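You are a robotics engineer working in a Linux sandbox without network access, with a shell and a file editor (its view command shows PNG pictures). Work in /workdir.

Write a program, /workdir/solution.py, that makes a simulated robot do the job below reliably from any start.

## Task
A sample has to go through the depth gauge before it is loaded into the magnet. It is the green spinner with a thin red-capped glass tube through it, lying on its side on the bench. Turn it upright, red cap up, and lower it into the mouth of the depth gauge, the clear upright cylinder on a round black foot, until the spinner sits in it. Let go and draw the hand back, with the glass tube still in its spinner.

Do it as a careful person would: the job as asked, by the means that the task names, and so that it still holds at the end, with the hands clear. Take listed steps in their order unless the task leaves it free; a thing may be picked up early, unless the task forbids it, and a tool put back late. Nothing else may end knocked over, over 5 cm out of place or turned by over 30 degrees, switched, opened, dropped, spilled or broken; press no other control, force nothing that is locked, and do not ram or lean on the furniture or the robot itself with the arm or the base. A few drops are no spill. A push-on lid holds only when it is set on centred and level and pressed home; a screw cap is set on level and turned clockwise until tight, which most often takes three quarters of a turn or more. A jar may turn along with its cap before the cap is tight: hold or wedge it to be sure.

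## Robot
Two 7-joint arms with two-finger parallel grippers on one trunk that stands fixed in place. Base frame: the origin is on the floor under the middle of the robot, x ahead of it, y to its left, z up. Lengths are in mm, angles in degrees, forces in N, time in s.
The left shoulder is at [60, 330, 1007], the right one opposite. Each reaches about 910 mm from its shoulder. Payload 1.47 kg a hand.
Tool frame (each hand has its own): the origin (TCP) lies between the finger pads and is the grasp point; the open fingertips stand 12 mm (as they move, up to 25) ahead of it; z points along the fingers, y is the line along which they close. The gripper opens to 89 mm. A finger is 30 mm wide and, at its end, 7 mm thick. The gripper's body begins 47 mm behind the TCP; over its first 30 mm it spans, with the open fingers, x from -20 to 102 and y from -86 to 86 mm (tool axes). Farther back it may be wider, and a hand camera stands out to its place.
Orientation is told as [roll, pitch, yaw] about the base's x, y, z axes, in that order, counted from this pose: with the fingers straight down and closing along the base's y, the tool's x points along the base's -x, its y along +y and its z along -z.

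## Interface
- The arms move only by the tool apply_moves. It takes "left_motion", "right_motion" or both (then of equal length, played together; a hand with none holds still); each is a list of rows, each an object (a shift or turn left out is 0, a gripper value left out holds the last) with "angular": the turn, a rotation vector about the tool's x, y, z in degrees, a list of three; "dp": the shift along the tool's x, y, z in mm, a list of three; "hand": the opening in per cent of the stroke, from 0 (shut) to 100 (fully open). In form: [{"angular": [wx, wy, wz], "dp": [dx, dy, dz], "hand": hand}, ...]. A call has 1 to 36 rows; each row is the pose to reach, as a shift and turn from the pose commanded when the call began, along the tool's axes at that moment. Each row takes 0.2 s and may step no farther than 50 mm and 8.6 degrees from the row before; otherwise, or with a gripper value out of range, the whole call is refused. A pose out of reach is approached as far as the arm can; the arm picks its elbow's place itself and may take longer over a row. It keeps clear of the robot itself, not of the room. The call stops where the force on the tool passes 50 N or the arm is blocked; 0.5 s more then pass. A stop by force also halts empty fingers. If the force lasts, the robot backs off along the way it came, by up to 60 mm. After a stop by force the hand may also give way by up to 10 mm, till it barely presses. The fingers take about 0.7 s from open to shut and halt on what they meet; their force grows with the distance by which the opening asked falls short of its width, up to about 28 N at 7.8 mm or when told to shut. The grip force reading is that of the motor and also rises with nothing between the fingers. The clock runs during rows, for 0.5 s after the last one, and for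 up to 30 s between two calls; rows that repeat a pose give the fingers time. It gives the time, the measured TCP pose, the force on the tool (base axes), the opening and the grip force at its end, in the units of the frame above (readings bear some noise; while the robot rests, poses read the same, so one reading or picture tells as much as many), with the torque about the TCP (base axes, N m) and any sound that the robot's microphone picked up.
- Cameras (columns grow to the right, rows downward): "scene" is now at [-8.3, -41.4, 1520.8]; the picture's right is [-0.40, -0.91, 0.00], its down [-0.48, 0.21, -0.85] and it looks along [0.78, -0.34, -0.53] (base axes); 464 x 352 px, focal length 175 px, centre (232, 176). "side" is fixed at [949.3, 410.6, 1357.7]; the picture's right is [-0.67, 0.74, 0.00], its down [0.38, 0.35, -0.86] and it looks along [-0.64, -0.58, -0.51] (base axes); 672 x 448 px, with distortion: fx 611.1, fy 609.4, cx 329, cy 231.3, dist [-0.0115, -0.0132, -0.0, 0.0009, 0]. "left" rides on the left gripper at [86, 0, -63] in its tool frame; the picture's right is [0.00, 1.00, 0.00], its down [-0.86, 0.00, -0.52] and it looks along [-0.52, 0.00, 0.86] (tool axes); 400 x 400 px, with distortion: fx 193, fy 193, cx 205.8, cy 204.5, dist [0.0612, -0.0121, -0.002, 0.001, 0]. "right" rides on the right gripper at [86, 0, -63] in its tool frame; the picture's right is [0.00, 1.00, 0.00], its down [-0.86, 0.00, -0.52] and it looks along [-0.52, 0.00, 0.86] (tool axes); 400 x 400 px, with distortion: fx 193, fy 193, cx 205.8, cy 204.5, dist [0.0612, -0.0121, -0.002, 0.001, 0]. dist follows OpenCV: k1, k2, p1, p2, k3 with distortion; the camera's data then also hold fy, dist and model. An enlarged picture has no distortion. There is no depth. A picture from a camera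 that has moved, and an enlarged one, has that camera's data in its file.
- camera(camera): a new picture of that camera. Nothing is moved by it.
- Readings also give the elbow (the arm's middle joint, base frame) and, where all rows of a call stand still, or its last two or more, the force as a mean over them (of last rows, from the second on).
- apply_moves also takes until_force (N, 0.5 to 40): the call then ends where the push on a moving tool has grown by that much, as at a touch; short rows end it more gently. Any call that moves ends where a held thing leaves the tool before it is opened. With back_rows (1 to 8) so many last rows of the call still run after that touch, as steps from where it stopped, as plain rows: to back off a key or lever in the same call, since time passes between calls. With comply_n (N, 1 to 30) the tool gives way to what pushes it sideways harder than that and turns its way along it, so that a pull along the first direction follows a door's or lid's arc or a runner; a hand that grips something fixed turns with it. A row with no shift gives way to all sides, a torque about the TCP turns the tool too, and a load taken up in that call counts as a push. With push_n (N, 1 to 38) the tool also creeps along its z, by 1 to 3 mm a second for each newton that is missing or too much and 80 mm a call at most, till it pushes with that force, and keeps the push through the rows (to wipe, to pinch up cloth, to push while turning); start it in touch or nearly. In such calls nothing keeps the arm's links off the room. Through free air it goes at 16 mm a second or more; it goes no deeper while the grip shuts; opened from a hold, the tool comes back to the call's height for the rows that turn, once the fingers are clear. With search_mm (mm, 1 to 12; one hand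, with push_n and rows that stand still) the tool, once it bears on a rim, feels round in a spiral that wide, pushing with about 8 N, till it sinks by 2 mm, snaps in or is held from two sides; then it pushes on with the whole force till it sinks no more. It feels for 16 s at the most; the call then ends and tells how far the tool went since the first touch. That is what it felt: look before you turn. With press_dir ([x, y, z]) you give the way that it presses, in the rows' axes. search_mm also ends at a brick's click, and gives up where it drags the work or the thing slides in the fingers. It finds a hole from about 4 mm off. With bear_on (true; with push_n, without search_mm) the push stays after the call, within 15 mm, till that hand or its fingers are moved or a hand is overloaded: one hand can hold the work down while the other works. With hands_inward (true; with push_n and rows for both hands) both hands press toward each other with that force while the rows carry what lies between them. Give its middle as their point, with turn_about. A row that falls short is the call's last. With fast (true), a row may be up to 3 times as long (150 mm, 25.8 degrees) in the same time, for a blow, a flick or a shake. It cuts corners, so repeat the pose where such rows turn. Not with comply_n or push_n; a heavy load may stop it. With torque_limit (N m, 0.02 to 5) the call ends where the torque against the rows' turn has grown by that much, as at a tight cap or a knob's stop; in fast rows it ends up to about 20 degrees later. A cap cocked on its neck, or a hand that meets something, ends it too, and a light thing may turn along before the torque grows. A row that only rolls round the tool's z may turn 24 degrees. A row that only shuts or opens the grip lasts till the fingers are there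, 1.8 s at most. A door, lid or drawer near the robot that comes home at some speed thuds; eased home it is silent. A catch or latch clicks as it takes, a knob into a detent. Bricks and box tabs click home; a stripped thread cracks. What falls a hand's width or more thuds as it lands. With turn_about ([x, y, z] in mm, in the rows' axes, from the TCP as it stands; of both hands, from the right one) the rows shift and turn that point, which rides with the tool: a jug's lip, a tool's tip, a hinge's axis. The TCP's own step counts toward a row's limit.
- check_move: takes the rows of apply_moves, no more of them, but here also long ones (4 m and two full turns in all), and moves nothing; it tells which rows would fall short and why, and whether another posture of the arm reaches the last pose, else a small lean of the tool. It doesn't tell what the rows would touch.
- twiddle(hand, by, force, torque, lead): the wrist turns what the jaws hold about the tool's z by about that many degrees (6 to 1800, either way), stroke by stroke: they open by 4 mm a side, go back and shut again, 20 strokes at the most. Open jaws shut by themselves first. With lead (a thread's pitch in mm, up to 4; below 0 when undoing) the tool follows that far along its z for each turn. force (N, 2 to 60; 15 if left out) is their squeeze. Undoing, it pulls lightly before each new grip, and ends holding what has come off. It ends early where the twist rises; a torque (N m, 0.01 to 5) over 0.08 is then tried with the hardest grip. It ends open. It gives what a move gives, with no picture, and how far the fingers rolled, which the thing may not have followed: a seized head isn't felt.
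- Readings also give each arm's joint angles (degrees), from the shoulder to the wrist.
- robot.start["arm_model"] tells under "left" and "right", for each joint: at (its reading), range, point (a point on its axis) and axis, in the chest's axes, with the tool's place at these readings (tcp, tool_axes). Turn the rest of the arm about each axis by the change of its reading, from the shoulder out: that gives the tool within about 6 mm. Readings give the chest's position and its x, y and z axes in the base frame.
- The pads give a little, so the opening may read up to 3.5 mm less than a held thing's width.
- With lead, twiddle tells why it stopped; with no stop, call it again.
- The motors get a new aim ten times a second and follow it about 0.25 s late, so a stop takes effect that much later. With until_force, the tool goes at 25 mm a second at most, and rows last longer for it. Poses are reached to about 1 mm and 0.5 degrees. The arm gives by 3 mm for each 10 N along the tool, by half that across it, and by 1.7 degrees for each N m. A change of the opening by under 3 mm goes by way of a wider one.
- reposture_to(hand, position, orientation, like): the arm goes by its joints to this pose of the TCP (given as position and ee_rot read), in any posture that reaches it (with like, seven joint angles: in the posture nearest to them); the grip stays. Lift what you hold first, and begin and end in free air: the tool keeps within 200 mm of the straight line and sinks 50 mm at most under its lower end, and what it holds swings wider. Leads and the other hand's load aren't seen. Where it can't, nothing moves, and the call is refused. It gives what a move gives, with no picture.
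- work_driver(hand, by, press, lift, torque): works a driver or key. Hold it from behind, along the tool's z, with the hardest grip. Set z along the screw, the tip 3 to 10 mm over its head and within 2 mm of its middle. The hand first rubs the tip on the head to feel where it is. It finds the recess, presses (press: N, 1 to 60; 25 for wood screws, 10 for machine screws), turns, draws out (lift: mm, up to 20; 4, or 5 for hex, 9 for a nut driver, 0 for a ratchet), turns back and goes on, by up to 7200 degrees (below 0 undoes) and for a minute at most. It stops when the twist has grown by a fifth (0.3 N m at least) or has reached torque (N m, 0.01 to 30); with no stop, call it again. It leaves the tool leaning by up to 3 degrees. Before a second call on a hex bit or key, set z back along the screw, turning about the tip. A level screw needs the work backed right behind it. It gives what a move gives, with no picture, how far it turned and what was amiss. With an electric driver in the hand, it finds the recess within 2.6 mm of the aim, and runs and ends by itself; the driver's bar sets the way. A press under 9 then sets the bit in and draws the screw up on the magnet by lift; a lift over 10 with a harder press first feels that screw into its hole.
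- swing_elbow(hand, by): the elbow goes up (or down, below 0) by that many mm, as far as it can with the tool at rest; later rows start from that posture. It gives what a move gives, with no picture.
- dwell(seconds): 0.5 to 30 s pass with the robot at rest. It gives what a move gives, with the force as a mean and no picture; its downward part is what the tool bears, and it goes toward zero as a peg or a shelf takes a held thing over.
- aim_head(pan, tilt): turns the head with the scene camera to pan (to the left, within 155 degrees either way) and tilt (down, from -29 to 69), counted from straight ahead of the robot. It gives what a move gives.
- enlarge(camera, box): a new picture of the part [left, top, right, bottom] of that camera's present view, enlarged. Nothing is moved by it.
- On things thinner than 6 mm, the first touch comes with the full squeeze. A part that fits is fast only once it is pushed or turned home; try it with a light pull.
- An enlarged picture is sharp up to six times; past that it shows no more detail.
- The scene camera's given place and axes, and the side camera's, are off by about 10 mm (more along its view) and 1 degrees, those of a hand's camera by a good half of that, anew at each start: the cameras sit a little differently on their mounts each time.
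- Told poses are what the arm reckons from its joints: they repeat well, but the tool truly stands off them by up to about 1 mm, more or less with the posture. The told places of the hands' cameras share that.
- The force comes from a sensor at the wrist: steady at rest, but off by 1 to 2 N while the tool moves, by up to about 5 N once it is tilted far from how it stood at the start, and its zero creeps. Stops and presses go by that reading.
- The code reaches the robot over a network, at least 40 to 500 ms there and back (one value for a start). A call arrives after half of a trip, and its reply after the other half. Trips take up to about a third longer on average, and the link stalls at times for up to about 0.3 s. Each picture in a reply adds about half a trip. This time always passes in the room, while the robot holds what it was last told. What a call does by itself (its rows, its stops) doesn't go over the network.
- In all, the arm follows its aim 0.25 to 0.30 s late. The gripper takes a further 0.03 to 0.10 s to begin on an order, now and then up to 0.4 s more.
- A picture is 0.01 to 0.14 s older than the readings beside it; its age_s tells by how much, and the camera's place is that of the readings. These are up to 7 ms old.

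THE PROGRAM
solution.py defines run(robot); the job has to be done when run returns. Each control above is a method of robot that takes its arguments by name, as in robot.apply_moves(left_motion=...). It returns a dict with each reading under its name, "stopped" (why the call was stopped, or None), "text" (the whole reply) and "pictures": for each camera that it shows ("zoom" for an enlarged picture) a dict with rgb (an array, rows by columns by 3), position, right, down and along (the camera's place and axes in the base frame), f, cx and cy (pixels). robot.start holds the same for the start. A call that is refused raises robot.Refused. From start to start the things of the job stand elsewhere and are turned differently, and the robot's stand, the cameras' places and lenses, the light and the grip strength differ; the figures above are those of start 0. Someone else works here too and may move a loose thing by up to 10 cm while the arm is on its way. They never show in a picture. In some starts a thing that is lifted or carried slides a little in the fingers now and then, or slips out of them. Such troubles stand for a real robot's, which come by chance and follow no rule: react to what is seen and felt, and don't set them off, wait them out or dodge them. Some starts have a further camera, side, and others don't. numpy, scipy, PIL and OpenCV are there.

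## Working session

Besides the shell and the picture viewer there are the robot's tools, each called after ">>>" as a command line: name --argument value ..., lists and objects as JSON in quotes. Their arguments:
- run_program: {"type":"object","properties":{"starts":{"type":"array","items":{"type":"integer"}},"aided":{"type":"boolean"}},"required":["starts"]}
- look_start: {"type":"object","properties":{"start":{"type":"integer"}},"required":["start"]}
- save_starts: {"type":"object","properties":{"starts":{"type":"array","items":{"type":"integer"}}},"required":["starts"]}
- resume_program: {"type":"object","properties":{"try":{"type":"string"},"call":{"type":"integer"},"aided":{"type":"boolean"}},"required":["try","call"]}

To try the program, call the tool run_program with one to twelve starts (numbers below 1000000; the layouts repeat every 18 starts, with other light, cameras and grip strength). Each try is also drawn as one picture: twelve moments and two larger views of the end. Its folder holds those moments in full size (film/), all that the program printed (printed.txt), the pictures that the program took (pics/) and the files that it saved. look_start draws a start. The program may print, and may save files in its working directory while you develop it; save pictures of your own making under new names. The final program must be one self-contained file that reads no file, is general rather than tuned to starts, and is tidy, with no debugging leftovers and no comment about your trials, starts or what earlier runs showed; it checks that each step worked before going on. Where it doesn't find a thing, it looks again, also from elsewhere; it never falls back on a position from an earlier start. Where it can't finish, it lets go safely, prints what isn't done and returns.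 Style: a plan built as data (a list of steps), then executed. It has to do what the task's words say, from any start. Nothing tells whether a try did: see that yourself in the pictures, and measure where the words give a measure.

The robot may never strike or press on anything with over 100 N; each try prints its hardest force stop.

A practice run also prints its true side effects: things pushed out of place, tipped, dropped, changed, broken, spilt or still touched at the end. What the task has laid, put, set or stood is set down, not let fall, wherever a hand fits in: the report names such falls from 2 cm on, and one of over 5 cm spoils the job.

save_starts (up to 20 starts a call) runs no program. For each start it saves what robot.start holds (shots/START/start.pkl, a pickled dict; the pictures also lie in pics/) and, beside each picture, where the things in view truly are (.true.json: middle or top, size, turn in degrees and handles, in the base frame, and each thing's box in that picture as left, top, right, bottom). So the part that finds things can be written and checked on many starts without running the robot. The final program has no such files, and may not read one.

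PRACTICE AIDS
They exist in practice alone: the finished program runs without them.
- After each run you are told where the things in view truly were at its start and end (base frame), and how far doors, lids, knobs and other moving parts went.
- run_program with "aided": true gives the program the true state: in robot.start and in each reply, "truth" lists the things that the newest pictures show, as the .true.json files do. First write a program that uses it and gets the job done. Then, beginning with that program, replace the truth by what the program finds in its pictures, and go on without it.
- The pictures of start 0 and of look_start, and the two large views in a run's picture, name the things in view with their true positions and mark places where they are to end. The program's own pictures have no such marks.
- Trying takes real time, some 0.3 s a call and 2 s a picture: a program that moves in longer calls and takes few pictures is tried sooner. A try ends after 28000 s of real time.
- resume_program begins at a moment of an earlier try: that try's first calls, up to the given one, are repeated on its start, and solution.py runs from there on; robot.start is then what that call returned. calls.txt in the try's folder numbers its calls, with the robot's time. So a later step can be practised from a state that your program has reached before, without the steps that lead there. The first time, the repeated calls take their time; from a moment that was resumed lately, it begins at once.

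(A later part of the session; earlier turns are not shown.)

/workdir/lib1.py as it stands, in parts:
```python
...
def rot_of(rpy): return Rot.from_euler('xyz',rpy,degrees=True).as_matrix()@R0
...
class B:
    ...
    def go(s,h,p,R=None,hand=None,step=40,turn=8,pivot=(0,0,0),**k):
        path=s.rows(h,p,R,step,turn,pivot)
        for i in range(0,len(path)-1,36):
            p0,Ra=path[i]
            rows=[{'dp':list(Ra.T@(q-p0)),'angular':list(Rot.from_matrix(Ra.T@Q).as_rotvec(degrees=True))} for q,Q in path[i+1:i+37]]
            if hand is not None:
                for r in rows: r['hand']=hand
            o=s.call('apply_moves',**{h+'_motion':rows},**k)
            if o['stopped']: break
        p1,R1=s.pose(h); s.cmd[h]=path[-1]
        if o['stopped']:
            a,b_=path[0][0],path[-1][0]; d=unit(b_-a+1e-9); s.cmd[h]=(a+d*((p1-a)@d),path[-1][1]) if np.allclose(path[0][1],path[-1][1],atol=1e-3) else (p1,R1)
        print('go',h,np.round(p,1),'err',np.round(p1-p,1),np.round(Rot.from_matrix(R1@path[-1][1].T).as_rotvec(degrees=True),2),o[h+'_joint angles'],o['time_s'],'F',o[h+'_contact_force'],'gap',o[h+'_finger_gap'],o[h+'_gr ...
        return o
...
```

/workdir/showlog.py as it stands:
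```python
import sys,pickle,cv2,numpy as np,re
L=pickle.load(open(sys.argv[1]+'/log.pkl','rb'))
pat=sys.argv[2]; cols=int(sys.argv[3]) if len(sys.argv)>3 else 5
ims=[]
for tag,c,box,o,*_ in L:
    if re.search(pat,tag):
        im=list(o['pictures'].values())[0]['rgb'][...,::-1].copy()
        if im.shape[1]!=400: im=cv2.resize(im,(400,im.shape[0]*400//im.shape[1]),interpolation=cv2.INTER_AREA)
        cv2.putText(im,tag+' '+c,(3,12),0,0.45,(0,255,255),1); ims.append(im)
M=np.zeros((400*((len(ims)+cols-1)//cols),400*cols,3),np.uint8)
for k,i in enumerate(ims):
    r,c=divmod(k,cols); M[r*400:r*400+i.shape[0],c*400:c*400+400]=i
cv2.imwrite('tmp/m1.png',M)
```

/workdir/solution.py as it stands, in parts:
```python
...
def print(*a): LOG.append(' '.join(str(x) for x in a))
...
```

>>> run_program --starts '[1,2,3,4,5,6,7,8,9,10,13,17]' --aided true

```text
start 1: the program ran to its end; ended at 42 s after 39 calls; force stops 0; side effects: sample is still touched; picture: runs/005_start1/film.png
truly, at the start (base frame, mm): loaded spinner middle [643.0, 15.0, 811.0], turned -11.0 degrees; depth gauge top [830.0, 99.0, 881.0], turned -90.0 degrees; tube cap middle [650.0, -56.0, 817.0], turned -11.0 degrees; mounted red-capped tube middle [641.0, 30.0, 810.0], turned -11.0 degrees
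truly, at the end (base frame, mm): loaded spinner middle [736.0, -107.0, 811.0], turned 5.0 degrees; depth gauge top [830.0, 99.0, 881.0], turned -90.0 degrees; tube cap middle [764.0, -173.0, 816.0], turned 5.0 degrees; mounted red-capped tube middle [730.0, -93.0, 810.0], turned 5.0 degrees; sample vial middle [835.0, -132.0, 834.0], turned -90.0 degrees; vial cap middle [835.0, -132.0, 861.0], turned -90.0 degrees; sample vial middle [835.0, -178.0, 834.0], turned -90.0 degrees; sample vial middle [835.0, -86.0, 834.0], turned -90.0 degrees; vial cap middle [835.0, -86.0, 861.0], turned -90.0 degrees; vial rack middle [860.0, -155.0, 812.0], turned -90.0 degrees; vial cap middle [885.0, -132.0, 861.0], turned -90.0 degrees; sample vial middle [885.0, -86.0, 834.0], turned -90.0 degrees; vial cap middle [885.0, -86.0, 861.0], turned -90.0 degrees; depth gauge middle [830.0, 99.0, 865.0], turned -90.0 degrees; lab beaker middle [1000.0, -315.0, 847.0], turned -90.0 degrees; parts tray middle [1070.0, -100.0, 812.0], turned -87.0 degrees

start 2: the program ran to its end; ended at 45 s after 36 calls; force stops 0; side effects: none; picture: runs/005_start2/film.png
truly, at the start (base frame, mm): loaded spinner middle [693.0, 15.0, 811.0], turned -11.0 degrees; depth gauge top [880.0, -5.0, 881.0], turned -90.0 degrees
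truly, at the end (base frame, mm): loaded spinner middle [693.0, 15.0, 811.0], turned -11.0 degrees; depth gauge top [880.0, -5.0, 881.0], turned -90.0 degrees; tube cap middle [700.0, -56.0, 817.0], turned -11.0 degrees; mounted red-capped tube middle [691.0, 30.0, 810.0], turned -11.0 degrees; depth gauge middle [880.0, -5.0, 865.0], turned -90.0 degrees; vial cap middle [885.0, -86.0, 861.0], turned -90.0 degrees; sample vial middle [885.0, -86.0, 834.0], turned -90.0 degrees; vial cap middle [885.0, -132.0, 861.0], turned -90.0 degrees; sample vial middle [885.0, -132.0, 834.0], turned -90.0 degrees; vial cap middle [885.0, -178.0, 861.0], turned -90.0 degrees; vial cap middle [935.0, -86.0, 861.0], turned -90.0 degrees; sample vial middle [885.0, -178.0, 834.0], turned -90.0 degrees; sample vial middle [935.0, -86.0, 834.0], turned -90.0 degrees; vial cap middle [935.0, -132.0, 861.0], turned -90.0 degrees; vial rack middle [910.0, -155.0, 812.0], turned -90.0 degrees; sample vial middle [935.0, -132.0, 834.0], turned -90.0 degrees

start 3: the program ran to its end; ended at 36 s after 37 calls; force stops 0; side effects: none; picture: runs/005_start3/film.png
truly, at the start (base frame, mm): loaded spinner middle [643.0, 65.0, 811.0], turned -11.0 degrees; depth gauge top [736.0, 90.0, 881.0], turned -90.0 degrees
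truly, at the end (base frame, mm): loaded spinner middle [610.0, 58.0, 811.0], turned 38.0 degrees; depth gauge top [736.0, 90.0, 881.0], turned -90.0 degrees; tube cap middle [655.0, 1.0, 816.0], turned 36.0 degrees; mounted red-capped tube middle [601.0, 69.0, 809.0], turned 36.0 degrees; depth gauge middle [736.0, 90.0, 865.0], turned -90.0 degrees; vial cap middle [835.0, -36.0, 861.0], turned -90.0 degrees; sample vial middle [835.0, -36.0, 834.0], turned -90.0 degrees; vial cap middle [835.0, -82.0, 861.0], turned -90.0 degrees; sample vial middle [835.0, -82.0, 834.0], turned -90.0 degrees; vial cap middle [835.0, -128.0, 861.0], turned -90.0 degrees; sample vial middle [835.0, -128.0, 834.0], turned -90.0 degrees; vial cap middle [885.0, -36.0, 861.0], turned -90.0 degrees; bare spinner middle [726.0, 255.0, 843.0], turned -30.0 degrees; sample vial middle [885.0, -36.0, 834.0], turned -90.0 degrees; vial rack middle [860.0, -105.0, 812.0], turned -90.0 degrees; vial cap middle [885.0, -82.0, 861.0], turned -90.0 degrees

start 4: the program ran to its end; ended at 36 s after 36 calls; force stops 0; side effects: none; picture: runs/005_start4/film.png
truly, at the start (base frame, mm): loaded spinner middle [693.0, 15.0, 811.0], turned -11.0 degrees; depth gauge top [828.0, 40.0, 881.0], turned -90.0 degrees
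truly, at the end (base frame, mm): loaded spinner middle [693.0, 24.0, 812.0], turned -137.0 degrees; depth gauge top [828.0, 40.0, 881.0], turned -90.0 degrees; tube cap middle [708.0, -45.0, 817.0], turned -138.0 degrees; mounted red-capped tube middle [690.0, 40.0, 810.0], turned -137.0 degrees; depth gauge middle [828.0, 40.0, 865.0], turned -90.0 degrees; vial cap middle [885.0, -86.0, 861.0], turned -90.0 degrees; sample vial middle [885.0, -86.0, 834.0], turned -90.0 degrees; vial cap middle [935.0, -86.0, 861.0], turned -90.0 degrees; sample vial middle [935.0, -86.0, 834.0], turned -90.0 degrees; vial rack middle [910.0, -155.0, 812.0], turned -90.0 degrees; vial cap middle [935.0, -132.0, 861.0], turned -90.0 degrees; sample vial middle [935.0, -132.0, 834.0], turned -90.0 degrees; bare spinner middle [818.0, 205.0, 843.0], turned -30.0 degrees; bare spinner middle [818.0, 250.0, 843.0], turned -49.0 degrees; spinner block middle [818.0, 250.0, 828.0], turned -90.0 degrees; bare spinner middle [818.0, 295.0, 843.0], turned -71.0 degrees

start 5: the program ran to its end; ended at 32 s after 36 calls; force stops 0; side effects: none; picture: runs/005_start5/film.png
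truly, at the start (base frame, mm): loaded spinner middle [693.0, 65.0, 811.0], turned -11.0 degrees; depth gauge top [880.0, 48.0, 881.0], turned -90.0 degrees
truly, at the end (base frame, mm): loaded spinner middle [693.0, 65.0, 811.0], turned -11.0 degrees; depth gauge top [880.0, 48.0, 881.0], turned -90.0 degrees; tube cap middle [700.0, -6.0, 817.0], turned -10.0 degrees; mounted red-capped tube middle [691.0, 81.0, 810.0], turned -11.0 degrees; depth gauge middle [880.0, 48.0, 865.0], turned -90.0 degrees; vial cap middle [885.0, -36.0, 861.0], turned -90.0 degrees; sample vial middle [885.0, -36.0, 834.0], turned -90.0 degrees; vial cap middle [885.0, -82.0, 861.0], turned -90.0 degrees; sample vial middle [885.0, -82.0, 834.0], turned -90.0 degrees; vial cap middle [885.0, -128.0, 861.0], turned -90.0 degrees; vial cap middle [935.0, -36.0, 861.0], turned -90.0 degrees; sample vial middle [885.0, -128.0, 834.0], turned -90.0 degrees; sample vial middle [935.0, -36.0, 834.0], turned -90.0 degrees; vial cap middle [935.0, -82.0, 861.0], turned -90.0 degrees; bare spinner middle [870.0, 213.0, 843.0], turned -30.0 degrees; vial rack middle [910.0, -105.0, 812.0], turned -90.0 degrees

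start 6: the program ran to its end; ended at 32 s after 36 calls; force stops 0; side effects: none; picture: runs/005_start6/film.png
truly, at the start (base frame, mm): loaded spinner middle [693.0, 65.0, 811.0], turned -11.0 degrees; depth gauge top [812.0, 90.0, 881.0], turned -90.0 degrees
truly, at the end (base frame, mm): loaded spinner middle [693.0, 65.0, 811.0], turned -11.0 degrees; depth gauge top [812.0, 90.0, 881.0], turned -90.0 degrees; tube cap middle [700.0, -6.0, 817.0], turned -11.0 degrees; mounted red-capped tube middle [691.0, 80.0, 810.0], turned -11.0 degrees; depth gauge middle [812.0, 90.0, 865.0], turned -90.0 degrees; vial cap middle [885.0, -36.0, 861.0], turned -90.0 degrees; sample vial middle [885.0, -36.0, 834.0], turned -90.0 degrees; vial cap middle [885.0, -82.0, 861.0], turned -90.0 degrees; sample vial middle [885.0, -82.0, 834.0], turned -90.0 degrees; vial cap middle [885.0, -128.0, 861.0], turned -90.0 degrees; bare spinner middle [802.0, 255.0, 843.0], turned -30.0 degrees; vial cap middle [935.0, -36.0, 861.0], turned -90.0 degrees; sample vial middle [885.0, -128.0, 834.0], turned -90.0 degrees; sample vial middle [935.0, -36.0, 834.0], turned -90.0 degrees; vial cap middle [935.0, -82.0, 861.0], turned -90.0 degrees; vial rack middle [910.0, -105.0, 812.0], turned -90.0 degrees

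start 7: the program ran to its end; ended at 51 s after 37 calls; force stops 0; side effects: none; picture: runs/005_start7/film.png
truly, at the start (base frame, mm): loaded spinner middle [693.0, 15.0, 811.0], turned -11.0 degrees; depth gauge top [748.0, 40.0, 881.0], turned -90.0 degrees
truly, at the end (base frame, mm): loaded spinner middle [670.0, 13.0, 812.0], turned 25.0 degrees; depth gauge top [748.0, 40.0, 881.0], turned -90.0 degrees; tube cap middle [704.0, -50.0, 817.0], turned 25.0 degrees; mounted red-capped tube middle [662.0, 27.0, 810.0], turned 25.0 degrees; depth gauge middle [748.0, 40.0, 865.0], turned -90.0 degrees; vial cap middle [885.0, -86.0, 861.0], turned -90.0 degrees; sample vial middle [885.0, -86.0, 834.0], turned -90.0 degrees; vial cap middle [885.0, -132.0, 861.0], turned -90.0 degrees; sample vial middle [885.0, -132.0, 834.0], turned -90.0 degrees; vial cap middle [885.0, -178.0, 861.0], turned -90.0 degrees; sample vial middle [885.0, -178.0, 834.0], turned -90.0 degrees; bare spinner middle [738.0, 205.0, 843.0], turned -30.0 degrees; vial cap middle [935.0, -86.0, 861.0], turned -90.0 degrees; sample vial middle [935.0, -86.0, 834.0], turned -90.0 degrees; vial rack middle [910.0, -155.0, 812.0], turned -90.0 degrees; vial cap middle [935.0, -132.0, 861.0], turned -90.0 degrees

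start 8: the program ran to its end; ended at 71 s after 49 calls; force stops 0; side effects: none; picture: runs/005_start8/film.png
truly, at the start (base frame, mm): loaded spinner middle [643.0, -35.0, 811.0], turned -11.0 degrees; depth gauge top [747.0, -10.0, 881.0], turned -90.0 degrees
truly, at the end (base frame, mm): loaded spinner middle [747.0, -10.0, 918.0], turned 39.0 degrees; depth gauge top [747.0, -10.0, 881.0], turned -90.0 degrees; tube cap middle [747.0, -10.0, 989.0], turned 39.0 degrees; mounted red-capped tube middle [747.0, -10.0, 902.0], turned 39.0 degrees; depth gauge middle [747.0, -10.0, 865.0], turned -90.0 degrees; vial cap middle [835.0, -136.0, 861.0], turned -90.0 degrees; sample vial middle [835.0, -136.0, 834.0], turned -90.0 degrees; vial cap middle [835.0, -182.0, 861.0], turned -90.0 degrees; bare spinner middle [737.0, 155.0, 843.0], turned -30.0 degrees; sample vial middle [835.0, -182.0, 834.0], turned -90.0 degrees; vial cap middle [885.0, -136.0, 861.0], turned -90.0 degrees; vial cap middle [835.0, -228.0, 861.0], turned -90.0 degrees; sample vial middle [885.0, -136.0, 834.0], turned -90.0 degrees; vial cap middle [885.0, -182.0, 861.0], turned -90.0 degrees; sample vial middle [835.0, -228.0, 834.0], turned -90.0 degrees; bare spinner middle [737.0, 200.0, 843.0], turned -49.0 degrees

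start 9: the program ran to its end; ended at 53 s after 49 calls; force stops 0; side effects: none; picture: runs/005_start9/film.png
truly, at the start (base frame, mm): loaded spinner middle [593.0, -35.0, 811.0], turned -11.0 degrees; depth gauge top [667.0, -10.0, 881.0], turned -90.0 degrees; bare spinner middle [657.0, 155.0, 843.0], turned -30.0 degrees; bare spinner middle [657.0, 200.0, 843.0], turned -49.0 degrees; tube cap middle [642.0, 416.0, 982.0], turned -90.0 degrees; tube cap middle [600.0, -106.0, 817.0], turned -11.0 degrees
truly, at the end (base frame, mm): loaded spinner middle [665.0, -2.0, 918.0], turned 44.0 degrees; depth gauge top [666.0, -2.0, 881.0], turned -95.0 degrees; tube cap middle [665.0, -2.0, 989.0], turned 44.0 degrees; mounted red-capped tube middle [665.0, -2.0, 902.0], turned 44.0 degrees; depth gauge middle [666.0, -2.0, 865.0], turned -95.0 degrees; bare spinner middle [657.0, 155.0, 843.0], turned -30.0 degrees; vial cap middle [785.0, -136.0, 861.0], turned -90.0 degrees; sample vial middle [785.0, -136.0, 834.0], turned -90.0 degrees; vial cap middle [785.0, -182.0, 861.0], turned -90.0 degrees; sample vial middle [785.0, -182.0, 834.0], turned -90.0 degrees; bare spinner middle [657.0, 200.0, 843.0], turned -49.0 degrees; vial cap middle [835.0, -136.0, 861.0], turned -90.0 degrees; vial cap middle [785.0, -228.0, 861.0], turned -90.0 degrees; spinner block middle [657.0, 200.0, 828.0], turned -90.0 degrees; sample vial middle [835.0, -136.0, 834.0], turned -90.0 degrees; vial cap middle [835.0, -182.0, 861.0], turned -90.0 degrees

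start 10: the program ran to its end; ended at 48 s after 44 calls; force stops 0; side effects: sample is still touched; picture: runs/005_start10/film.png
truly, at the start (base frame, mm): loaded spinner middle [587.0, 64.0, 811.0], turned -1.0 degrees; depth gauge top [632.0, 90.0, 881.0], turned -90.0 degrees; bare spinner middle [587.0, 255.0, 843.0], turned -30.0 degrees; bare spinner middle [587.0, 300.0, 843.0], turned -49.0 degrees; bare spinner middle [587.0, 345.0, 843.0], turned -71.0 degrees; tube cap middle [572.0, 516.0, 982.0], turned -90.0 degrees; spinner block middle [587.0, 300.0, 828.0], turned -90.0 degrees; tube cap middle [591.0, -7.0, 817.0], turned -1.0 degrees; bare spinner middle [587.0, 390.0, 843.0], turned -90.0 degrees
truly, at the end (base frame, mm): loaded spinner middle [634.0, 92.0, 968.0], turned 81.0 degrees; depth gauge top [633.0, 92.0, 881.0], turned -90.0 degrees; tube cap middle [634.0, 93.0, 1039.0], turned 81.0 degrees; mounted red-capped tube middle [634.0, 91.0, 952.0], turned 81.0 degrees; depth gauge middle [633.0, 92.0, 865.0], turned -90.0 degrees; bare spinner middle [587.0, 255.0, 843.0], turned -30.0 degrees; vial cap middle [785.0, -36.0, 861.0], turned -90.0 degrees; sample vial middle [785.0, -36.0, 834.0], turned -90.0 degrees; bare spinner middle [587.0, 300.0, 843.0], turned -49.0 degrees; vial cap middle [785.0, -82.0, 861.0], turned -90.0 degrees; spinner block middle [587.0, 300.0, 828.0], turned -90.0 degrees; vial cap middle [835.0, -36.0, 861.0], turned -90.0 degrees; sample vial middle [785.0, -82.0, 834.0], turned -90.0 degrees; sample vial middle [835.0, -36.0, 834.0], turned -90.0 degrees; vial cap middle [785.0, -128.0, 861.0], turned -90.0 degrees; vial cap middle [835.0, -82.0, 861.0], turned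 -90.0 degrees

start 13: the program ran to its end; ended at 59 s after 39 calls; force stops 0; side effects: sample is still touched; picture: runs/005_start13/film.png
truly, at the start (base frame, mm): loaded spinner middle [693.0, -36.0, 811.0], turned -10.0 degrees; depth gauge top [735.0, -20.0, 881.0], turned -90.0 degrees; bare spinner middle [708.0, 155.0, 843.0], turned -30.0 degrees
truly, at the end (base frame, mm): loaded spinner middle [739.0, -114.0, 812.0], turned 24.0 degrees; depth gauge top [741.0, -17.0, 881.0], turned -89.0 degrees; tube cap middle [767.0, -179.0, 812.0], turned 24.0 degrees; mounted red-capped tube middle [733.0, -99.0, 812.0], turned 24.0 degrees; depth gauge middle [741.0, -17.0, 865.0], turned -89.0 degrees; sample vial middle [885.0, -136.0, 834.0], turned -90.0 degrees; vial cap middle [885.0, -136.0, 861.0], turned -90.0 degrees; vial rack middle [910.0, -205.0, 812.0], turned -90.0 degrees; sample vial middle [935.0, -136.0, 834.0], turned -90.0 degrees; vial cap middle [935.0, -136.0, 861.0], turned -90.0 degrees; bare spinner middle [708.0, 155.0, 843.0], turned -30.0 degrees; spinner block middle [708.0, 200.0, 828.0], turned -90.0 degrees; bare spinner middle [708.0, 200.0, 843.0], turned -49.0 degrees; tube cap middle [693.0, 416.0, 982.0], turned -90.0 degrees; parts tray middle [1120.0, -150.0, 812.0], turned -87.0 degrees; tube cap middle [693.0, 448.0, 982.0], turned -90.0 degrees

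start 17: the program ran to its end; ended at 37 s after 39 calls; force stops 0; side effects: sample is still touched; picture: runs/005_start17/film.png
truly, at the start (base frame, mm): loaded spinner middle [643.0, -35.0, 811.0], turned -11.0 degrees; depth gauge top [830.0, 73.0, 881.0], turned -90.0 degrees; tube cap middle [650.0, -106.0, 817.0], turned -11.0 degrees; mounted red-capped tube middle [641.0, -20.0, 810.0], turned -11.0 degrees
truly, at the end (base frame, mm): loaded spinner middle [721.0, -66.0, 811.0], turned 9.0 degrees; depth gauge top [830.0, 73.0, 881.0], turned -90.0 degrees; tube cap middle [757.0, -128.0, 817.0], turned 10.0 degrees; mounted red-capped tube middle [713.0, -53.0, 810.0], turned 9.0 degrees; sample vial middle [835.0, -136.0, 834.0], turned -90.0 degrees; vial cap middle [835.0, -136.0, 861.0], turned -90.0 degrees; sample vial middle [835.0, -182.0, 834.0], turned -90.0 degrees; vial cap middle [835.0, -182.0, 861.0], turned -90.0 degrees; sample vial middle [885.0, -136.0, 834.0], turned -90.0 degrees; vial cap middle [885.0, -136.0, 861.0], turned -90.0 degrees; sample vial middle [835.0, -228.0, 834.0], turned -90.0 degrees; vial rack middle [860.0, -205.0, 812.0], turned -90.0 degrees; vial cap middle [835.0, -228.0, 861.0], turned -90.0 degrees; sample vial middle [885.0, -182.0, 834.0], turned -90.0 degrees; vial cap middle [885.0, -182.0, 861.0], turned -90.0 degrees; depth gauge middle [830.0, 73.0, 865.0], turned -90.0 degrees
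```

```bash
cd /workdir; for s in 1 3 5; do echo == $s; sed -e 's/go right//; s/apply_moves//; s/  */ /g' runs/005_start$s/mylog.txt | tail -n +3 | grep -v 'aim_head' | cut -c1-250 | tail -n 17; done
```

```text
== 1
 truth 27.4 [643. 15. 811.] [650. -56. 817.] [830. 99. 881.] tool [-31. 0.2 26. ] [37.5 0.3 5.1]
 [646.8 -21. 829.5] err [0. 0.4 0.4] [-0.18 0.08 -0.25] [54.7, 54.3, -48.1, 75.7, 53.9, 68.7, 82.8] 27.4 F [0.2, 0.4, -0.1] gap 43.9 0.0 []
 truth 29.5 [644. 15. 811.] [650. -55. 817.] [830. 99. 881.] tool [-30.9 -0.8 25.9] [36.5 0.2 5.2]
 [646.8 -21. 829.5] err [0. 0.4 0.3] [-0.18 0.08 -0.25] [54.7, 54.3, -48.1, 75.7, 53.9, 68.7, 82.8] 29.5 F [0.1, 0.4, 0.2] gap 24.4 27.3 []
 truth dwell 30.7 [644. 15. 811.] [650. -55. 817.] [830. 99. 881.] tool [-30.9 -0.8 25.9] [36.5 0.2 5.2]
 truth 32.4 [638. 15. 851.] [644. -56. 856.] [830. 99. 881.] tool [-31.2 -0.2 25.1] [37.4 0.9 5.1]
 [641.8 -21. 869.5] err [-0.4 0.4 -0.6] [-0.18 0.08 -0.25] [55.8, 50.4, -49.5, 75.8, 51.2, 71.6, 84.6] 32.4 F [-0.1, 0.4, -0.5] gap 24.4 27.3 []
 truth 34.4 [683. 15. 873.] [709. -48. 894.] [830. 99. 881.] tool [-31. -0.7 25.8] [37.4 0.3 5.7]
 [720.9 38.2 982.1] err [-26.4 -51.7 -82.9] [ 25.86 76.02 -81.57] [33.9, 71.3, -44.5, 20.3, 41.0, 93.7, 86.4] 34.4 F [-0.1, 0.2, -0.8] gap 24.4 27.0 []
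 truth 36.9 [725. -87. 878.] [ 751. -150. 899.] [830. 99. 881.] tool [-31.3 -0.3 25.1] [37.1 0.6 5. ]
 [ 747.1 52.8 1088.1] err [ -10.3 -168.4 -184.6] [ 26.08 75.79 -81.43] [24.0, 70.7, -39.5, 19.6, 36.3, 93.3, 78.3] 36.9 F [0.2, 0.4, 0.1] gap 24.4 26.6 []
 truth 38.6 [ 735. -108. 811.] [ 763. -173. 817.] [830. 99. 881.] tool [-31.7 0.3 20.3] [39.1 0.4 14.8]
 [ 817. 91.8 1088.1] err [ -69.3 -228.7 -256.6] [ 26.15 76.2 -81.19] [25.5, 66.2, -27.1, 40.1, 24.9, 77.2, 74.7] 38.6 F [-1.6, 0.3, 6.6] gap 24.4 25.8 []
 truth 40.3 [ 736. -107. 811.] [ 764. -173. 816.] [830. 99. 881.] tool [-32.3 -0.5 20.2] [39.4 0.1 15.7]
 [ 821.3 94.1 1087.8] err [ -73.1 -230.9 -256.4] [ 26.25 76.12 -80.98] [25.5, 66.2, -27.0, 40.0, 25.0, 77.0, 74.5] 40.3 F [-3.8, -0.3, 11.2] gap 24.4 26.4 []
 truth 41.5 [ 736. -107. 811.] [ 764. -173. 816.] [830. 99. 881.] tool [-32.4 -0.5 20.3] [39.3 0. 15.8]
 [ 821.3 94.1 1011.8] err [ -73.1 -231. -180.3] [ 26.41 76.07 -81. ] [25.7, 65.7, -27.0, 41.0, 24.9, 76.5, 74.5] 41.5 F [-0.2, 0.4, 1.3] gap 24.4 26.4 ["stopped in row 2 (right hand): the force on the tool changed by as much as was asked; the command
== 3
 truth 11.0 [643. 65. 811.] [650. -6. 817.] [736. 90. 881.] tool [-58.5 67.8 215. ] [-117.6 38.3 187.3]
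 [ 592.1 16.6 1031.1] err [ 1.1 -0.9 2. ] [-0.17 -0.1 0. ] [33.6, 36.5, -14.4, 57.6, 28.1, 89.9, -99.1] 11.0 F [1.2, 0.3, 1.1] gap 88.9 0.2 []
 truth 15.7 [643. 65. 811.] [650. -6. 817.] [736. 90. 881.] tool [-100.7 -3.4 158.3] [-109.9 65.7 141.8]
 [615.5 50.6 995.8] err [-0.1 0.2 0.3] [0.11 0.14 0.13] [79.9, 23.7, -47.4, 109.2, 13.6, 14.3, 9.3] 15.7 F [-0.1, 0.1, -0.2] gap 88.9 0.0 []
 truth 20.0 [643. 65. 811.] [650. -6. 817.] [736. 90. 881.] tool [-52.1 -17.3 165.1] [ 15. 7.3 168.4]
 [646.8 29. 979.5] err [-7.7 2.3 2.2] [-7.65 -2.49 19.81] [42.5, 62.2, -38.5, 22.9, 25.8, 99.3, 91.1] 20.0 F [0.2, 0.3, 0.4] gap 88.9 0.0 []
 truth 22.8 [643. 65. 811.] [650. -6. 817.] [736. 90. 881.] tool [-47.5 -18.1 75.3] [18.8 6.6 64.4]
 [647.9 18.3 878.3] err [ 1.7 -8.9 4.3] [-7.84 -2.45 19.86] [46.0, 52.3, -32.9, 59.3, 30.8, 75.4, 80.1] 22.8 F [0.4, 0.5, 0.0] gap 44.5 0.1 []
 truth 26.3 [643. 65. 811.] [650. -6. 817.] [736. 90. 881.] tool [-46.7 -17.4 25.9] [19.6 7.2 14.9]
 [646.8 29. 829.5] err [ 1.6 -15.3 3.8] [-7.82 -2.54 19.85] [46.6, 54.9, -31.5, 63.0, 31.8, 69.3, 79.2] 26.3 F [0.7, 0.1, 0.3] gap 44.5 0.1 []
 truth 27.4 [610. 57. 811.] [658. 1. 816.] [736. 90. 881.] tool [-54.6 15.2 26.1] [16.2 -3.5 16. ]
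 [646.8 29. 829.5] err [ 1.4 -16.1 3.6] [-7.82 -2.54 19.85] [46.7, 54.7, -31.5, 63.3, 31.8, 69.2, 79.1] 27.4 F [0.4, 0.2, 0.1] gap 14.4 0.0 ['heard: pop']
 truth dwell 28.6 [610. 57. 811.] [658. 1. 816.] [736. 90. 881.] tool [-54.6 15.2 26. ] [16.2 -3.5 15.9]
 truth 30.3 [610. 58. 811.] [655. 1. 816.] [736. 90. 881.] tool [-46.5 10.1 65.1] [23.8 -5.6 55. ]
 [641.8 29. 869.5] err [ -0.7 -12.8 3.1] [-7.82 -2.54 19.85] [47.4, 51.3, -32.1, 62.6, 30.2, 72.9, 80.6] 30.3 F [0.2, 0.0, 0.3] gap 14.4 0.1 []
LOST
 truth dwell 34.3 [610. 58. 811.] [655. 1. 816.] [736. 90. 881.] tool [-46. 10. 65.2] [24.3 -5.7 55.1]
== 5
 truth 10.5 [693. 65. 811.] [700. -6. 817.] [880. 48. 881.] tool [-32.4 118.3 222.4] [-91.4 88.6 194.7]
 [ 613.5 -33.7 1031.1] err [-0. 0.1 0.1] [-0.09 -0.05 0.2 ] [23.7, 35.8, -5.5, 58.1, 22.7, 90.2, -101.7] 10.5 F [0.6, 0.2, 0.2] gap 88.8 0.1 []
 truth 14.8 [693. 65. 811.] [700. -6. 817.] [880. 48. 881.] tool [-128.2 -39.2 133.4] [-137.3 29.9 116.9]
 [712.5 29.6 995.8] err [0. 0.5 0. ] [0.04 0.12 0.07] [57.5, 34.4, -33.6, 89.7, 23.4, 20.3, -3.5] 14.8 F [-0.1, 0.1, -0.1] gap 88.8 0.0 []
 truth 17.6 [693. 65. 811.] [700. -6. 817.] [880. 48. 881.] tool [-93. -25.8 153.2] [-53.3 33. 163. ]
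 [696.7 28.9 979.5] err [ 8.5 -0.1 8.5] [-19.24 -12.74 54.48] [43.8, 65.7, -46.1, 22.2, 23.1, 85.7, 56.1] 17.6 F [0.2, 0.0, -0.1] gap 88.8 0.1 []
 truth 19.9 [693. 65. 811.] [700. -6. 817.] [880. 48. 881.] tool [-89.4 -27.1 143.8] [-49.4 31.7 152.4]
 [697.8 18.2 878.3] err [10.3 6.9 98.8] [-28.66 -19.23 53.6 ] [43.2, 65.9, -45.1, 23.4, 23.6, 84.9, 55.4] 19.9 F [0.0, 0.3, 0.2] gap 44.4 0.1 []
 truth 23.0 [693. 65. 811.] [700. -6. 817.] [880. 48. 881.] tool [-89.3 -27.3 93.7] [-49.3 31.5 102.2]
 [696.7 28.9 829.5] err [ 26.9 -12.4 100.7] [-28.66 -19.23 53.6 ] [46.1, 64.3, -42.1, 36.2, 20.6, 74.6, 54.2] 23.0 F [-0.1, 0.2, 0.1] gap 44.4 0.1 []
 truth 24.2 [693. 65. 811.] [700. -6. 817.] [880. 48. 881.] tool [-89.3 -27.2 93.7] [-49.4 31.6 102.2]
 [696.7 28.9 829.5] err [ 27. -12.3 100.7] [-28.66 -19.23 53.6 ] [46.1, 64.3, -42.1, 36.3, 20.6, 74.6, 54.2] 24.2 F [-0.2, 0.3, 0.1] gap 14.4 0.0 []
 truth dwell 25.4 [693. 65. 811.] [700. -6. 817.] [880. 48. 881.] tool [-89.4 -27.2 93.8] [-49.4 31.6 102.3]
 truth 27.1 [693. 65. 811.] [700. -6. 817.] [880. 48. 881.] tool [-79.8 -32.6 132.7] [-39.8 26.2 141.2]
 [691.7 28.9 869.5] err [ 9.6 -6.3 93.7] [-28.58 -19.17 53.61] [51.0, 58.0, -43.4, 43.7, 19.1, 74.7, 54.1] 27.1 F [-0.5, -0.2, 0.3] gap 14.4 0.1 []
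LOST
 truth dwell 30.9 [693. 65. 811.] [700. -6. 817.] [880. 48. 881.] tool [-80.1 -32.6 132.8] [-40.1 26.2 141.4]
```

```bash
cd /workdir; for s in 9 10 13; do echo == $s; grep truth runs/005_start$s/mylog.txt | sed -e 's/truth//; s/apply_moves//; s/  */ /g' | tail -n +4 | cut -c1-100; done; python3 showlog.py runs/005_start9 'head|look[23]|finger|end' 5
```

```text
== 9
 11.0 [593. -35. 811.] [ 600. -106. 817.] [667. -10. 881.] tool [-70.7 -17.5 209.4] [-129.7 -47. 181
 15.0 [593. -35. 811.] [ 600. -106. 817.] [667. -10. 881.] tool [-94.5 -0.7 164.7] [-103.4 68.5 148.
 19.8 [593. -35. 811.] [ 600. -106. 817.] [667. -10. 881.] tool [-37.4 -0.6 168.7] [ 34. -0.2 162.9]
 21.9 [593. -35. 811.] [ 600. -106. 817.] [667. -10. 881.] tool [-31.8 -0.3 76.2] [36.6 -0.2 55. ]
 24.9 [593. -35. 811.] [ 600. -106. 817.] [667. -10. 881.] tool [-31.7 -0.4 25.8] [36.7 0.2 4.6]
 26.2 [593. -35. 811.] [ 600. -106. 817.] [667. -10. 881.] tool [-31.7 -0.4 25.8] [36.7 0.2 4.6]
 dwell 27.2 [593. -35. 811.] [ 600. -106. 817.] [667. -10. 881.] tool [-31.7 -0.4 25.8] [36.7 0.2 4.
 28.9 [587. -35. 851.] [ 595. -106. 857.] [667. -10. 881.] tool [-31.8 0. 25.6] [36.6 -0.4 4.4]
 34.7 [569. -62. 945.] [ 570. -62. 1016.] [666. -2. 881.] tool [-31.1 -0.3 24.7] [37. 0.1 4.6]
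 36.8 [ 594. -39. 1052.] [ 595. -39. 1123.] [666. -2. 881.] tool [-31.2 -0.8 25. ] [37. -0.4 5.1]
 38.5 [ 666. -2. 1052.] [ 666. -2. 1123.] [666. -2. 881.] tool [-30.8 -0.6 25.6] [37. -0.6 4.8]
 39.7 [ 665. -2. 1051.] [ 666. -2. 1122.] [666. -2. 881.] tool [-31. -1. 25.] [37.1 -0.6 5. ]
 43.4 [665. -2. 975.] [ 665. -2. 1046.] [666. -2. 881.] tool [-30.5 -0.3 25.1] [37.4 -0.4 4.2]
 48.5 [665. -2. 918.] [665. -2. 989.] [666. -2. 881.] tool [-30.9 -0.5 25. ] [37. -0.6 4.2]
 50.2 [665. -2. 918.] [665. -2. 989.] [666. -2. 881.] tool [-31. -0.6 24.9] [36.9 -0.6 4.2]
 52.9 [665. -2. 918.] [665. -2. 989.] [666. -2. 881.] tool [-31.2 -0.7 105.1] [36.7 -0.7 84.4]
== 10
 11.5 [587. 64. 811.] [591. -7. 817.] [632. 90. 881.] tool [-72.6 13. 208.4] [-130.3 -18.8 181. ]
 16.4 [587. 64. 811.] [591. -7. 817.] [632. 90. 881.] tool [-84.6 4.4 173. ] [-95.6 72.5 154.9]
 20.7 [587. 64. 811.] [591. -7. 817.] [632. 90. 881.] tool [-37.3 -0.2 168.4] [3.380e+01 1.000e-01 1
 23.1 [587. 64. 811.] [591. -7. 817.] [632. 90. 881.] tool [-32.1 0.1 75.9] [36. 0.1 54.7]
 26.3 [587. 64. 811.] [591. -7. 817.] [632. 90. 881.] tool [-31.4 0.6 26.1] [36.7 0.5 4.9]
 27.6 [588. 65. 811.] [593. -6. 816.] [632. 90. 881.] tool [-32.6 -0.7 26.1] [35.9 -1.7 5.9]
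 dwell 28.7 [588. 65. 811.] [593. -6. 816.] [632. 90. 881.] tool [-32.6 -0.7 26.1] [35.9 -1.7 5.9]
 30.3 [583. 65. 852.] [588. -6. 856.] [632. 90. 881.] tool [-32.6 -1.1 25.3] [36. -2.1 6.1]
 37.0 [544. 24. 946.] [ 544. 25. 1017.] [633. 92. 881.] tool [-31.3 1.1 26.4] [36.7 0. 6.1]
 39.0 [ 570. 44. 1051.] [ 570. 45. 1123.] [633. 92. 881.] tool [-31.9 1.6 26.9] [37.1 0.5 6.3]
 40.7 [ 635. 91. 1052.] [ 635. 92. 1123.] [633. 92. 881.] tool [-31.1 1.5 26.8] [36.9 0.5 6.5]
 42.1 [ 634. 92. 1051.] [ 634. 93. 1122.] [633. 92. 881.] tool [-31.4 0.9 26.3] [36.6 -0.2 6. ]
 45.8 [634. 91. 975.] [ 634. 92. 1046.] [633. 92. 881.] tool [-31.6 1.2 26.2] [36.4 0.1 5.9]
 47.8 [634. 92. 968.] [ 634. 93. 1039.] [633. 92. 881.] tool [-31.2 0.8 27. ] [36.8 -0.3 6.7]
== 13
 34.8 [693. -36. 811.] [ 701. -106. 817.] [735. -20. 881.] tool [-31.4 -0.6 76.3] [36.1 -0.6 55.2]
 40.2 [693. -36. 811.] [ 701. -106. 817.] [735. -20. 881.] tool [-31.6 1.8 28.9] [35.9 1.6 7.7]
 42.1 [694. -32. 812.] [ 702. -103. 814.] [741. -17. 881.] tool [-35.1 0. 29.1] [34.2 0.1 11.7]
 dwell 43.6 [694. -32. 812.] [ 702. -103. 814.] [741. -17. 881.] tool [-35. 0.1 29.1] [34.3 0.1 11.6
 45.7 [688. -32. 848.] [ 696. -103. 851.] [741. -17. 881.] tool [-35.3 -0.5 29.7] [33.9 -0.4 11.5]
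 48.6 [709. -43. 872.] [ 735. -107. 890.] [741. -17. 881.] tool [-34.3 -0.4 29.1] [34.9 0.3 11.7]
 51.4 [728. -95. 873.] [ 755. -159. 891.] [741. -17. 881.] tool [-34.8 -0. 29.1] [34.9 -0.3 11.9]
 53.4 [ 738. -113. 812.] [ 766. -179. 812.] [741. -17. 881.] tool [-36. -0. 22.] [35.7 0. 22.2]
 57.0 [ 739. -113. 812.] [ 767. -179. 812.] [741. -17. 881.] tool [-36.2 -0.5 21.5] [35.5 -0.3 21.9]
 58.5 [ 739. -114. 812.] [ 767. -179. 812.] [741. -17. 881.] tool [-35.5 0. 21.3] [35.3 -0.5 22.1]
```

View /workdir/tmp/m1.png

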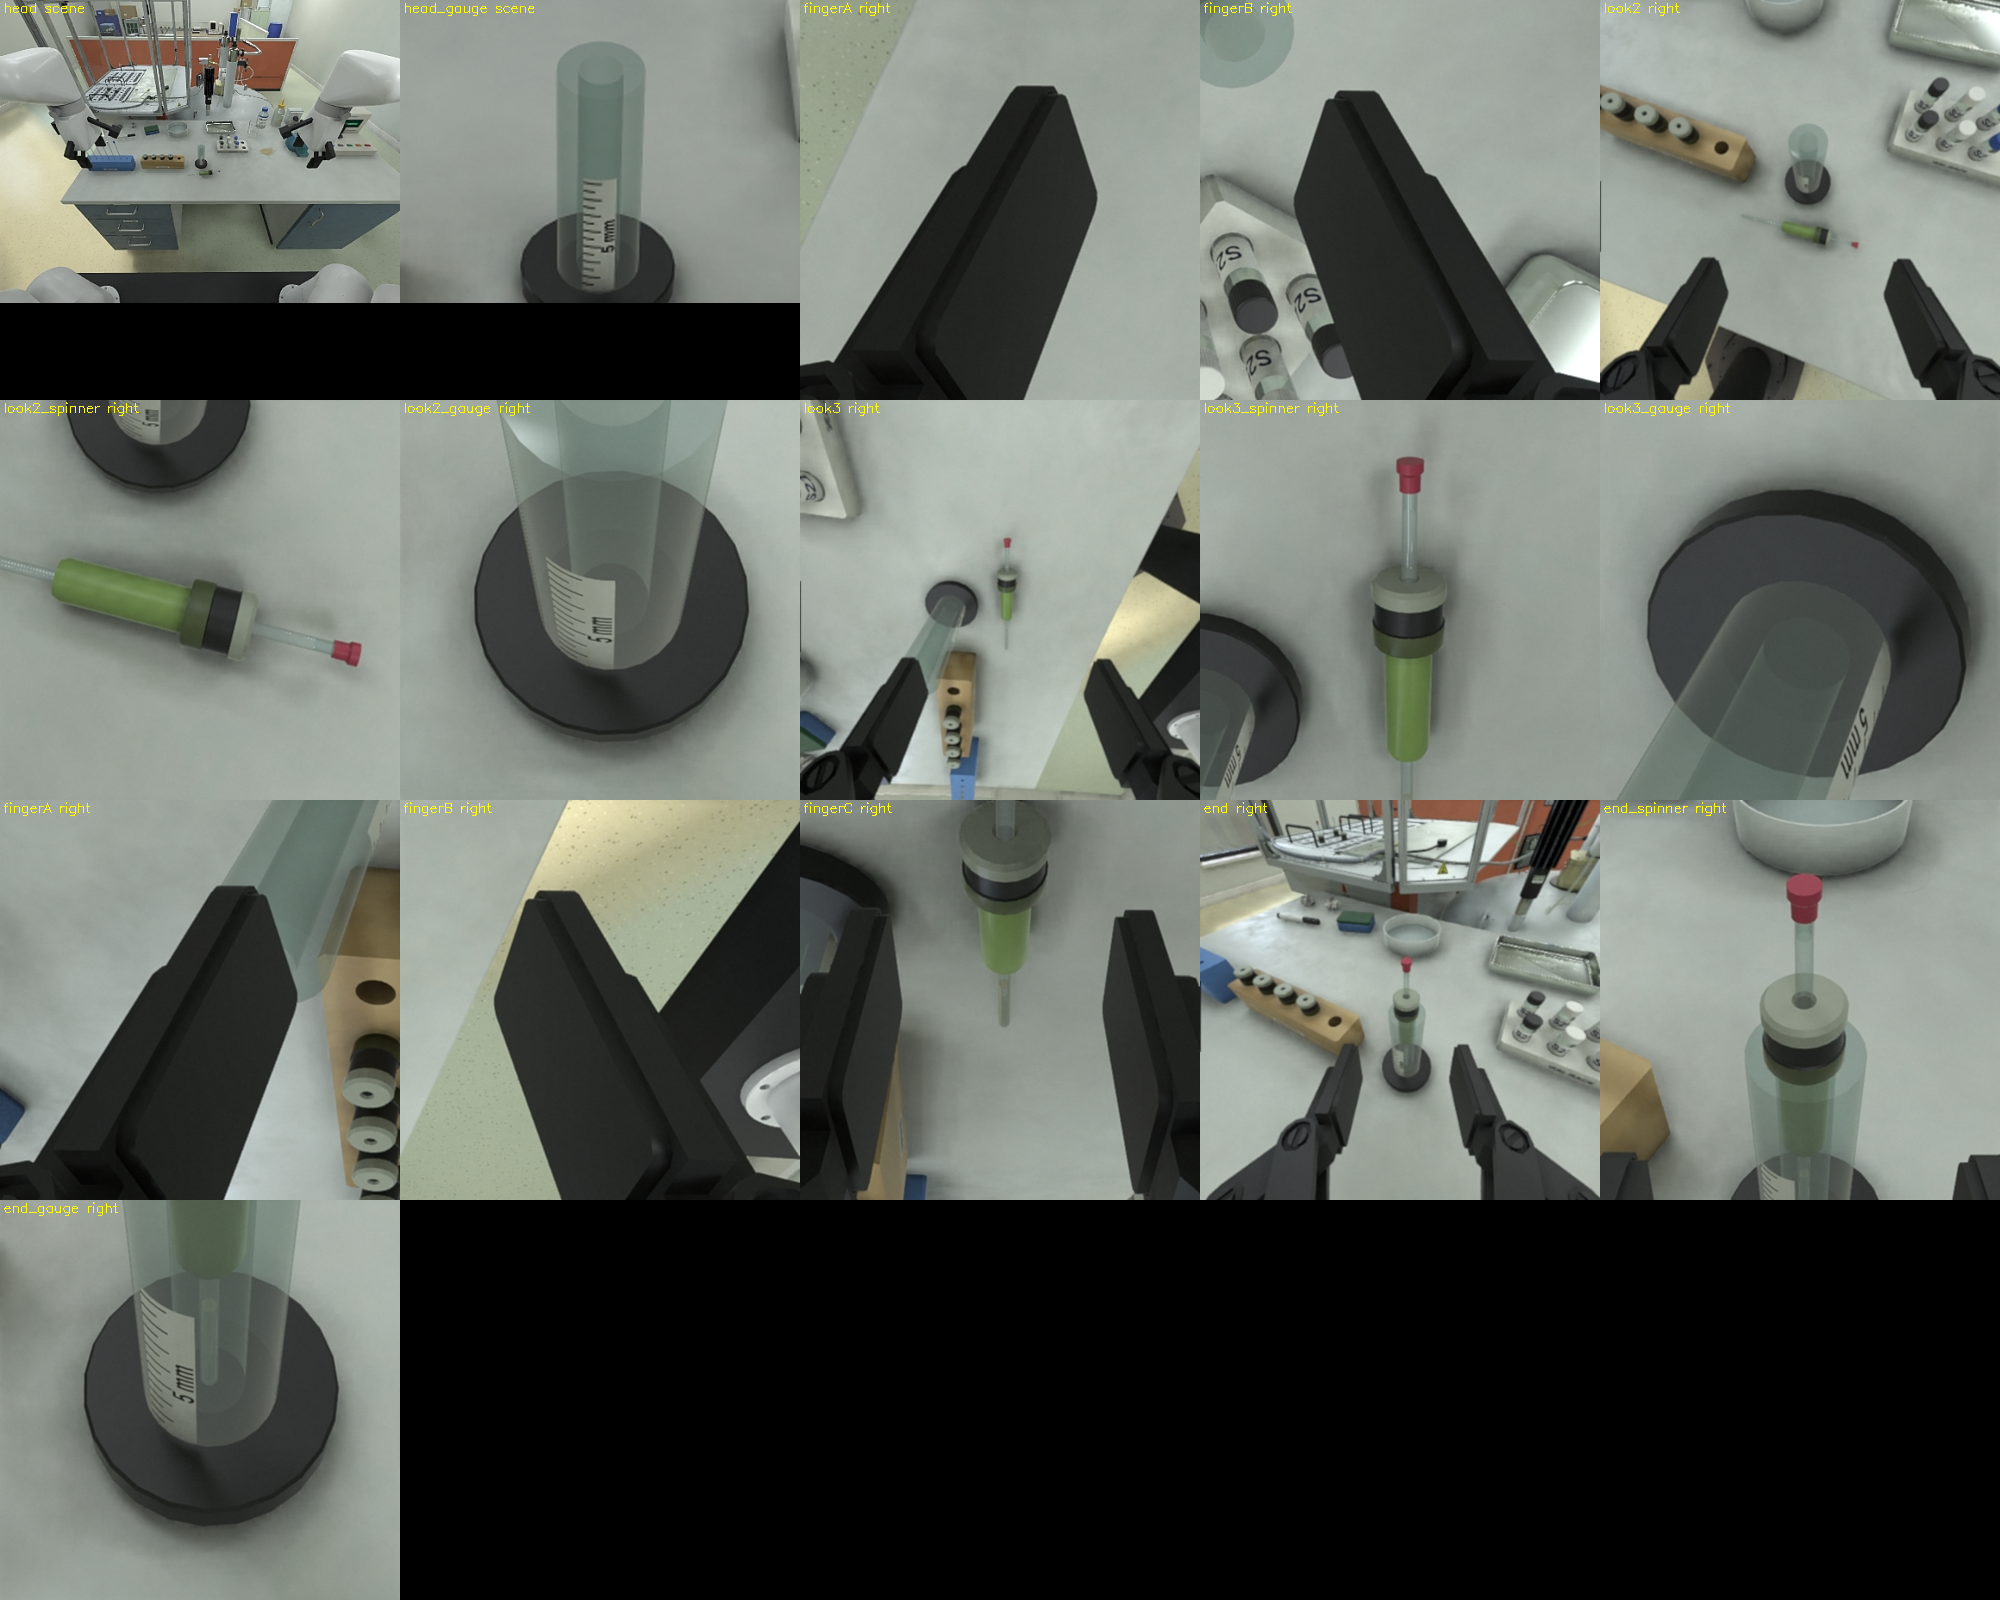

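```bash
cd /workdir; cat > dev.py <<'E'
import pickle,glob,numpy as np,cv2
from lib1 import rot_of,unit
np.set_printoptions(precision=2,suppress=True,linewidth=200)
def load(d):
    out=[]
    for tag,cn,box,o,s,t in pickle.load(open(d+'/log.pkl','rb')):
        out.append(dict(tag=tag,cn=cn,pic=list(o['pictures'].values())[0],s=s,t=t))
    return out
RUNS=sorted(glob.glob('runs/005_*'),key=lambda d:int(d.split('start')[1]))
E
python3 - <<'E'
from dev import *
for d in ['runs/003_start0','runs/005_start8','runs/005_start9','runs/005_start10']:
    print(d)
    for e in load(d):
        if e['tag'] in('lift_spinner','upright_spinner','over_spinner','mouth_spinner','seated_spinner'):
            R=rot_of(e['s']['right_ee_rot']);p=np.array(e['s']['right_position']);t=e['t']
            M=(t['loaded spinner']+t['tube cap']+t['mounted red-capped tube'])/3
            print('  ',e['tag'],R.T@(M-p),R.T@(e['pic']['position']-p),R.T@(M-e['pic']['position']))
# colours
ims=[]
for d in RUNS:
    for e in load(d):
        if e['tag'] in('pre_spinner',): ims.append(e['pic']['rgb'][:,110:290,::-1])
ims2=[]
for d in RUNS+['runs/003_start0']:
    for e in load(d):
        if e['tag'] in('upright_spinner','lift_spinner') and e['s']['right_finger_gap']>20: ims2.append(e['pic']['rgb'][:,110:290,::-1])
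cv2.imwrite('tmp/m1.png',np.vstack([np.hstack(ims[:11]),np.hstack(ims2[1:12])]))
E
```

```text
runs/003_start0
   lift_spinner [-14.22  -0.28  19.85] [ 87.1   -0.32 -63.38] [-101.32    0.04   83.23]
   upright_spinner [-15.08   0.97  20.56] [ 85.35   1.38 -63.2 ] [-100.43   -0.41   83.76]
   over_spinner [-15.07  -0.07  20.76] [ 85.48   0.58 -63.17] [-100.56   -0.65   83.93]
   mouth_spinner [-14.6    0.23  20.94] [ 85.44   0.66 -62.64] [-100.04   -0.43   83.58]
   seated_spinner [-14.72   0.33  20.94] [ 85.5    0.63 -62.91] [-100.22   -0.3    83.85]
runs/005_start8
   lift_spinner [-13.58  -0.35  20.77] [ 83.55   0.22 -57.62] [-97.13  -0.57  78.39]
   upright_spinner [-13.95  -0.23  20.11] [ 82.81  -0.44 -58.89] [-96.76   0.21  79.  ]
   over_spinner [-13.75   0.36  19.63] [ 82.8    0.11 -59.09] [-96.55   0.25  78.73]
   mouth_spinner [-13.69  -0.08  20.18] [ 82.75  -0.48 -58.91] [-96.44   0.39  79.09]
   seated_spinner [-14.06   0.27  20.08] [ 82.71  -0.29 -58.9 ] [-96.77   0.56  78.98]
runs/005_start9
   lift_spinner [-14.16  -0.36  20.04] [ 85.66   0.01 -62.35] [-99.82  -0.37  82.39]
   upright_spinner [-13.21  -0.64  19.33] [ 85.63  -0.97 -63.57] [-98.84   0.33  82.91]
   over_spinner [-13.3   -0.58  20.25] [ 85.17  -0.79 -63.25] [-98.47   0.21  83.5 ]
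   mouth_spinner [-12.96  -0.33  19.67] [ 85.38  -0.64 -63.23] [-98.34   0.3   82.9 ]
   seated_spinner [-13.41  -0.55  19.64] [ 85.25  -0.57 -62.86] [-98.66   0.02  82.5 ]
runs/005_start10
   lift_spinner [-14.75  -1.39  21.02] [ 86.31  -0.75 -62.39] [-101.06   -0.64   83.41]
   upright_spinner [-13.57  -0.02  21.77] [ 85.93   0.11 -62.13] [-99.5   -0.13  83.9 ]
   over_spinner [-13.67   0.78  21.07] [ 85.89   0.41 -62.61] [-99.56   0.37  83.68]
   mouth_spinner [-14.53   0.29  21.57] [ 85.    -0.3  -62.43] [-99.53   0.59  84.  ]
   seated_spinner [-13.71   0.74  21.62] [ 85.86  -0.02 -62.36] [-99.58   0.76  83.98]
```

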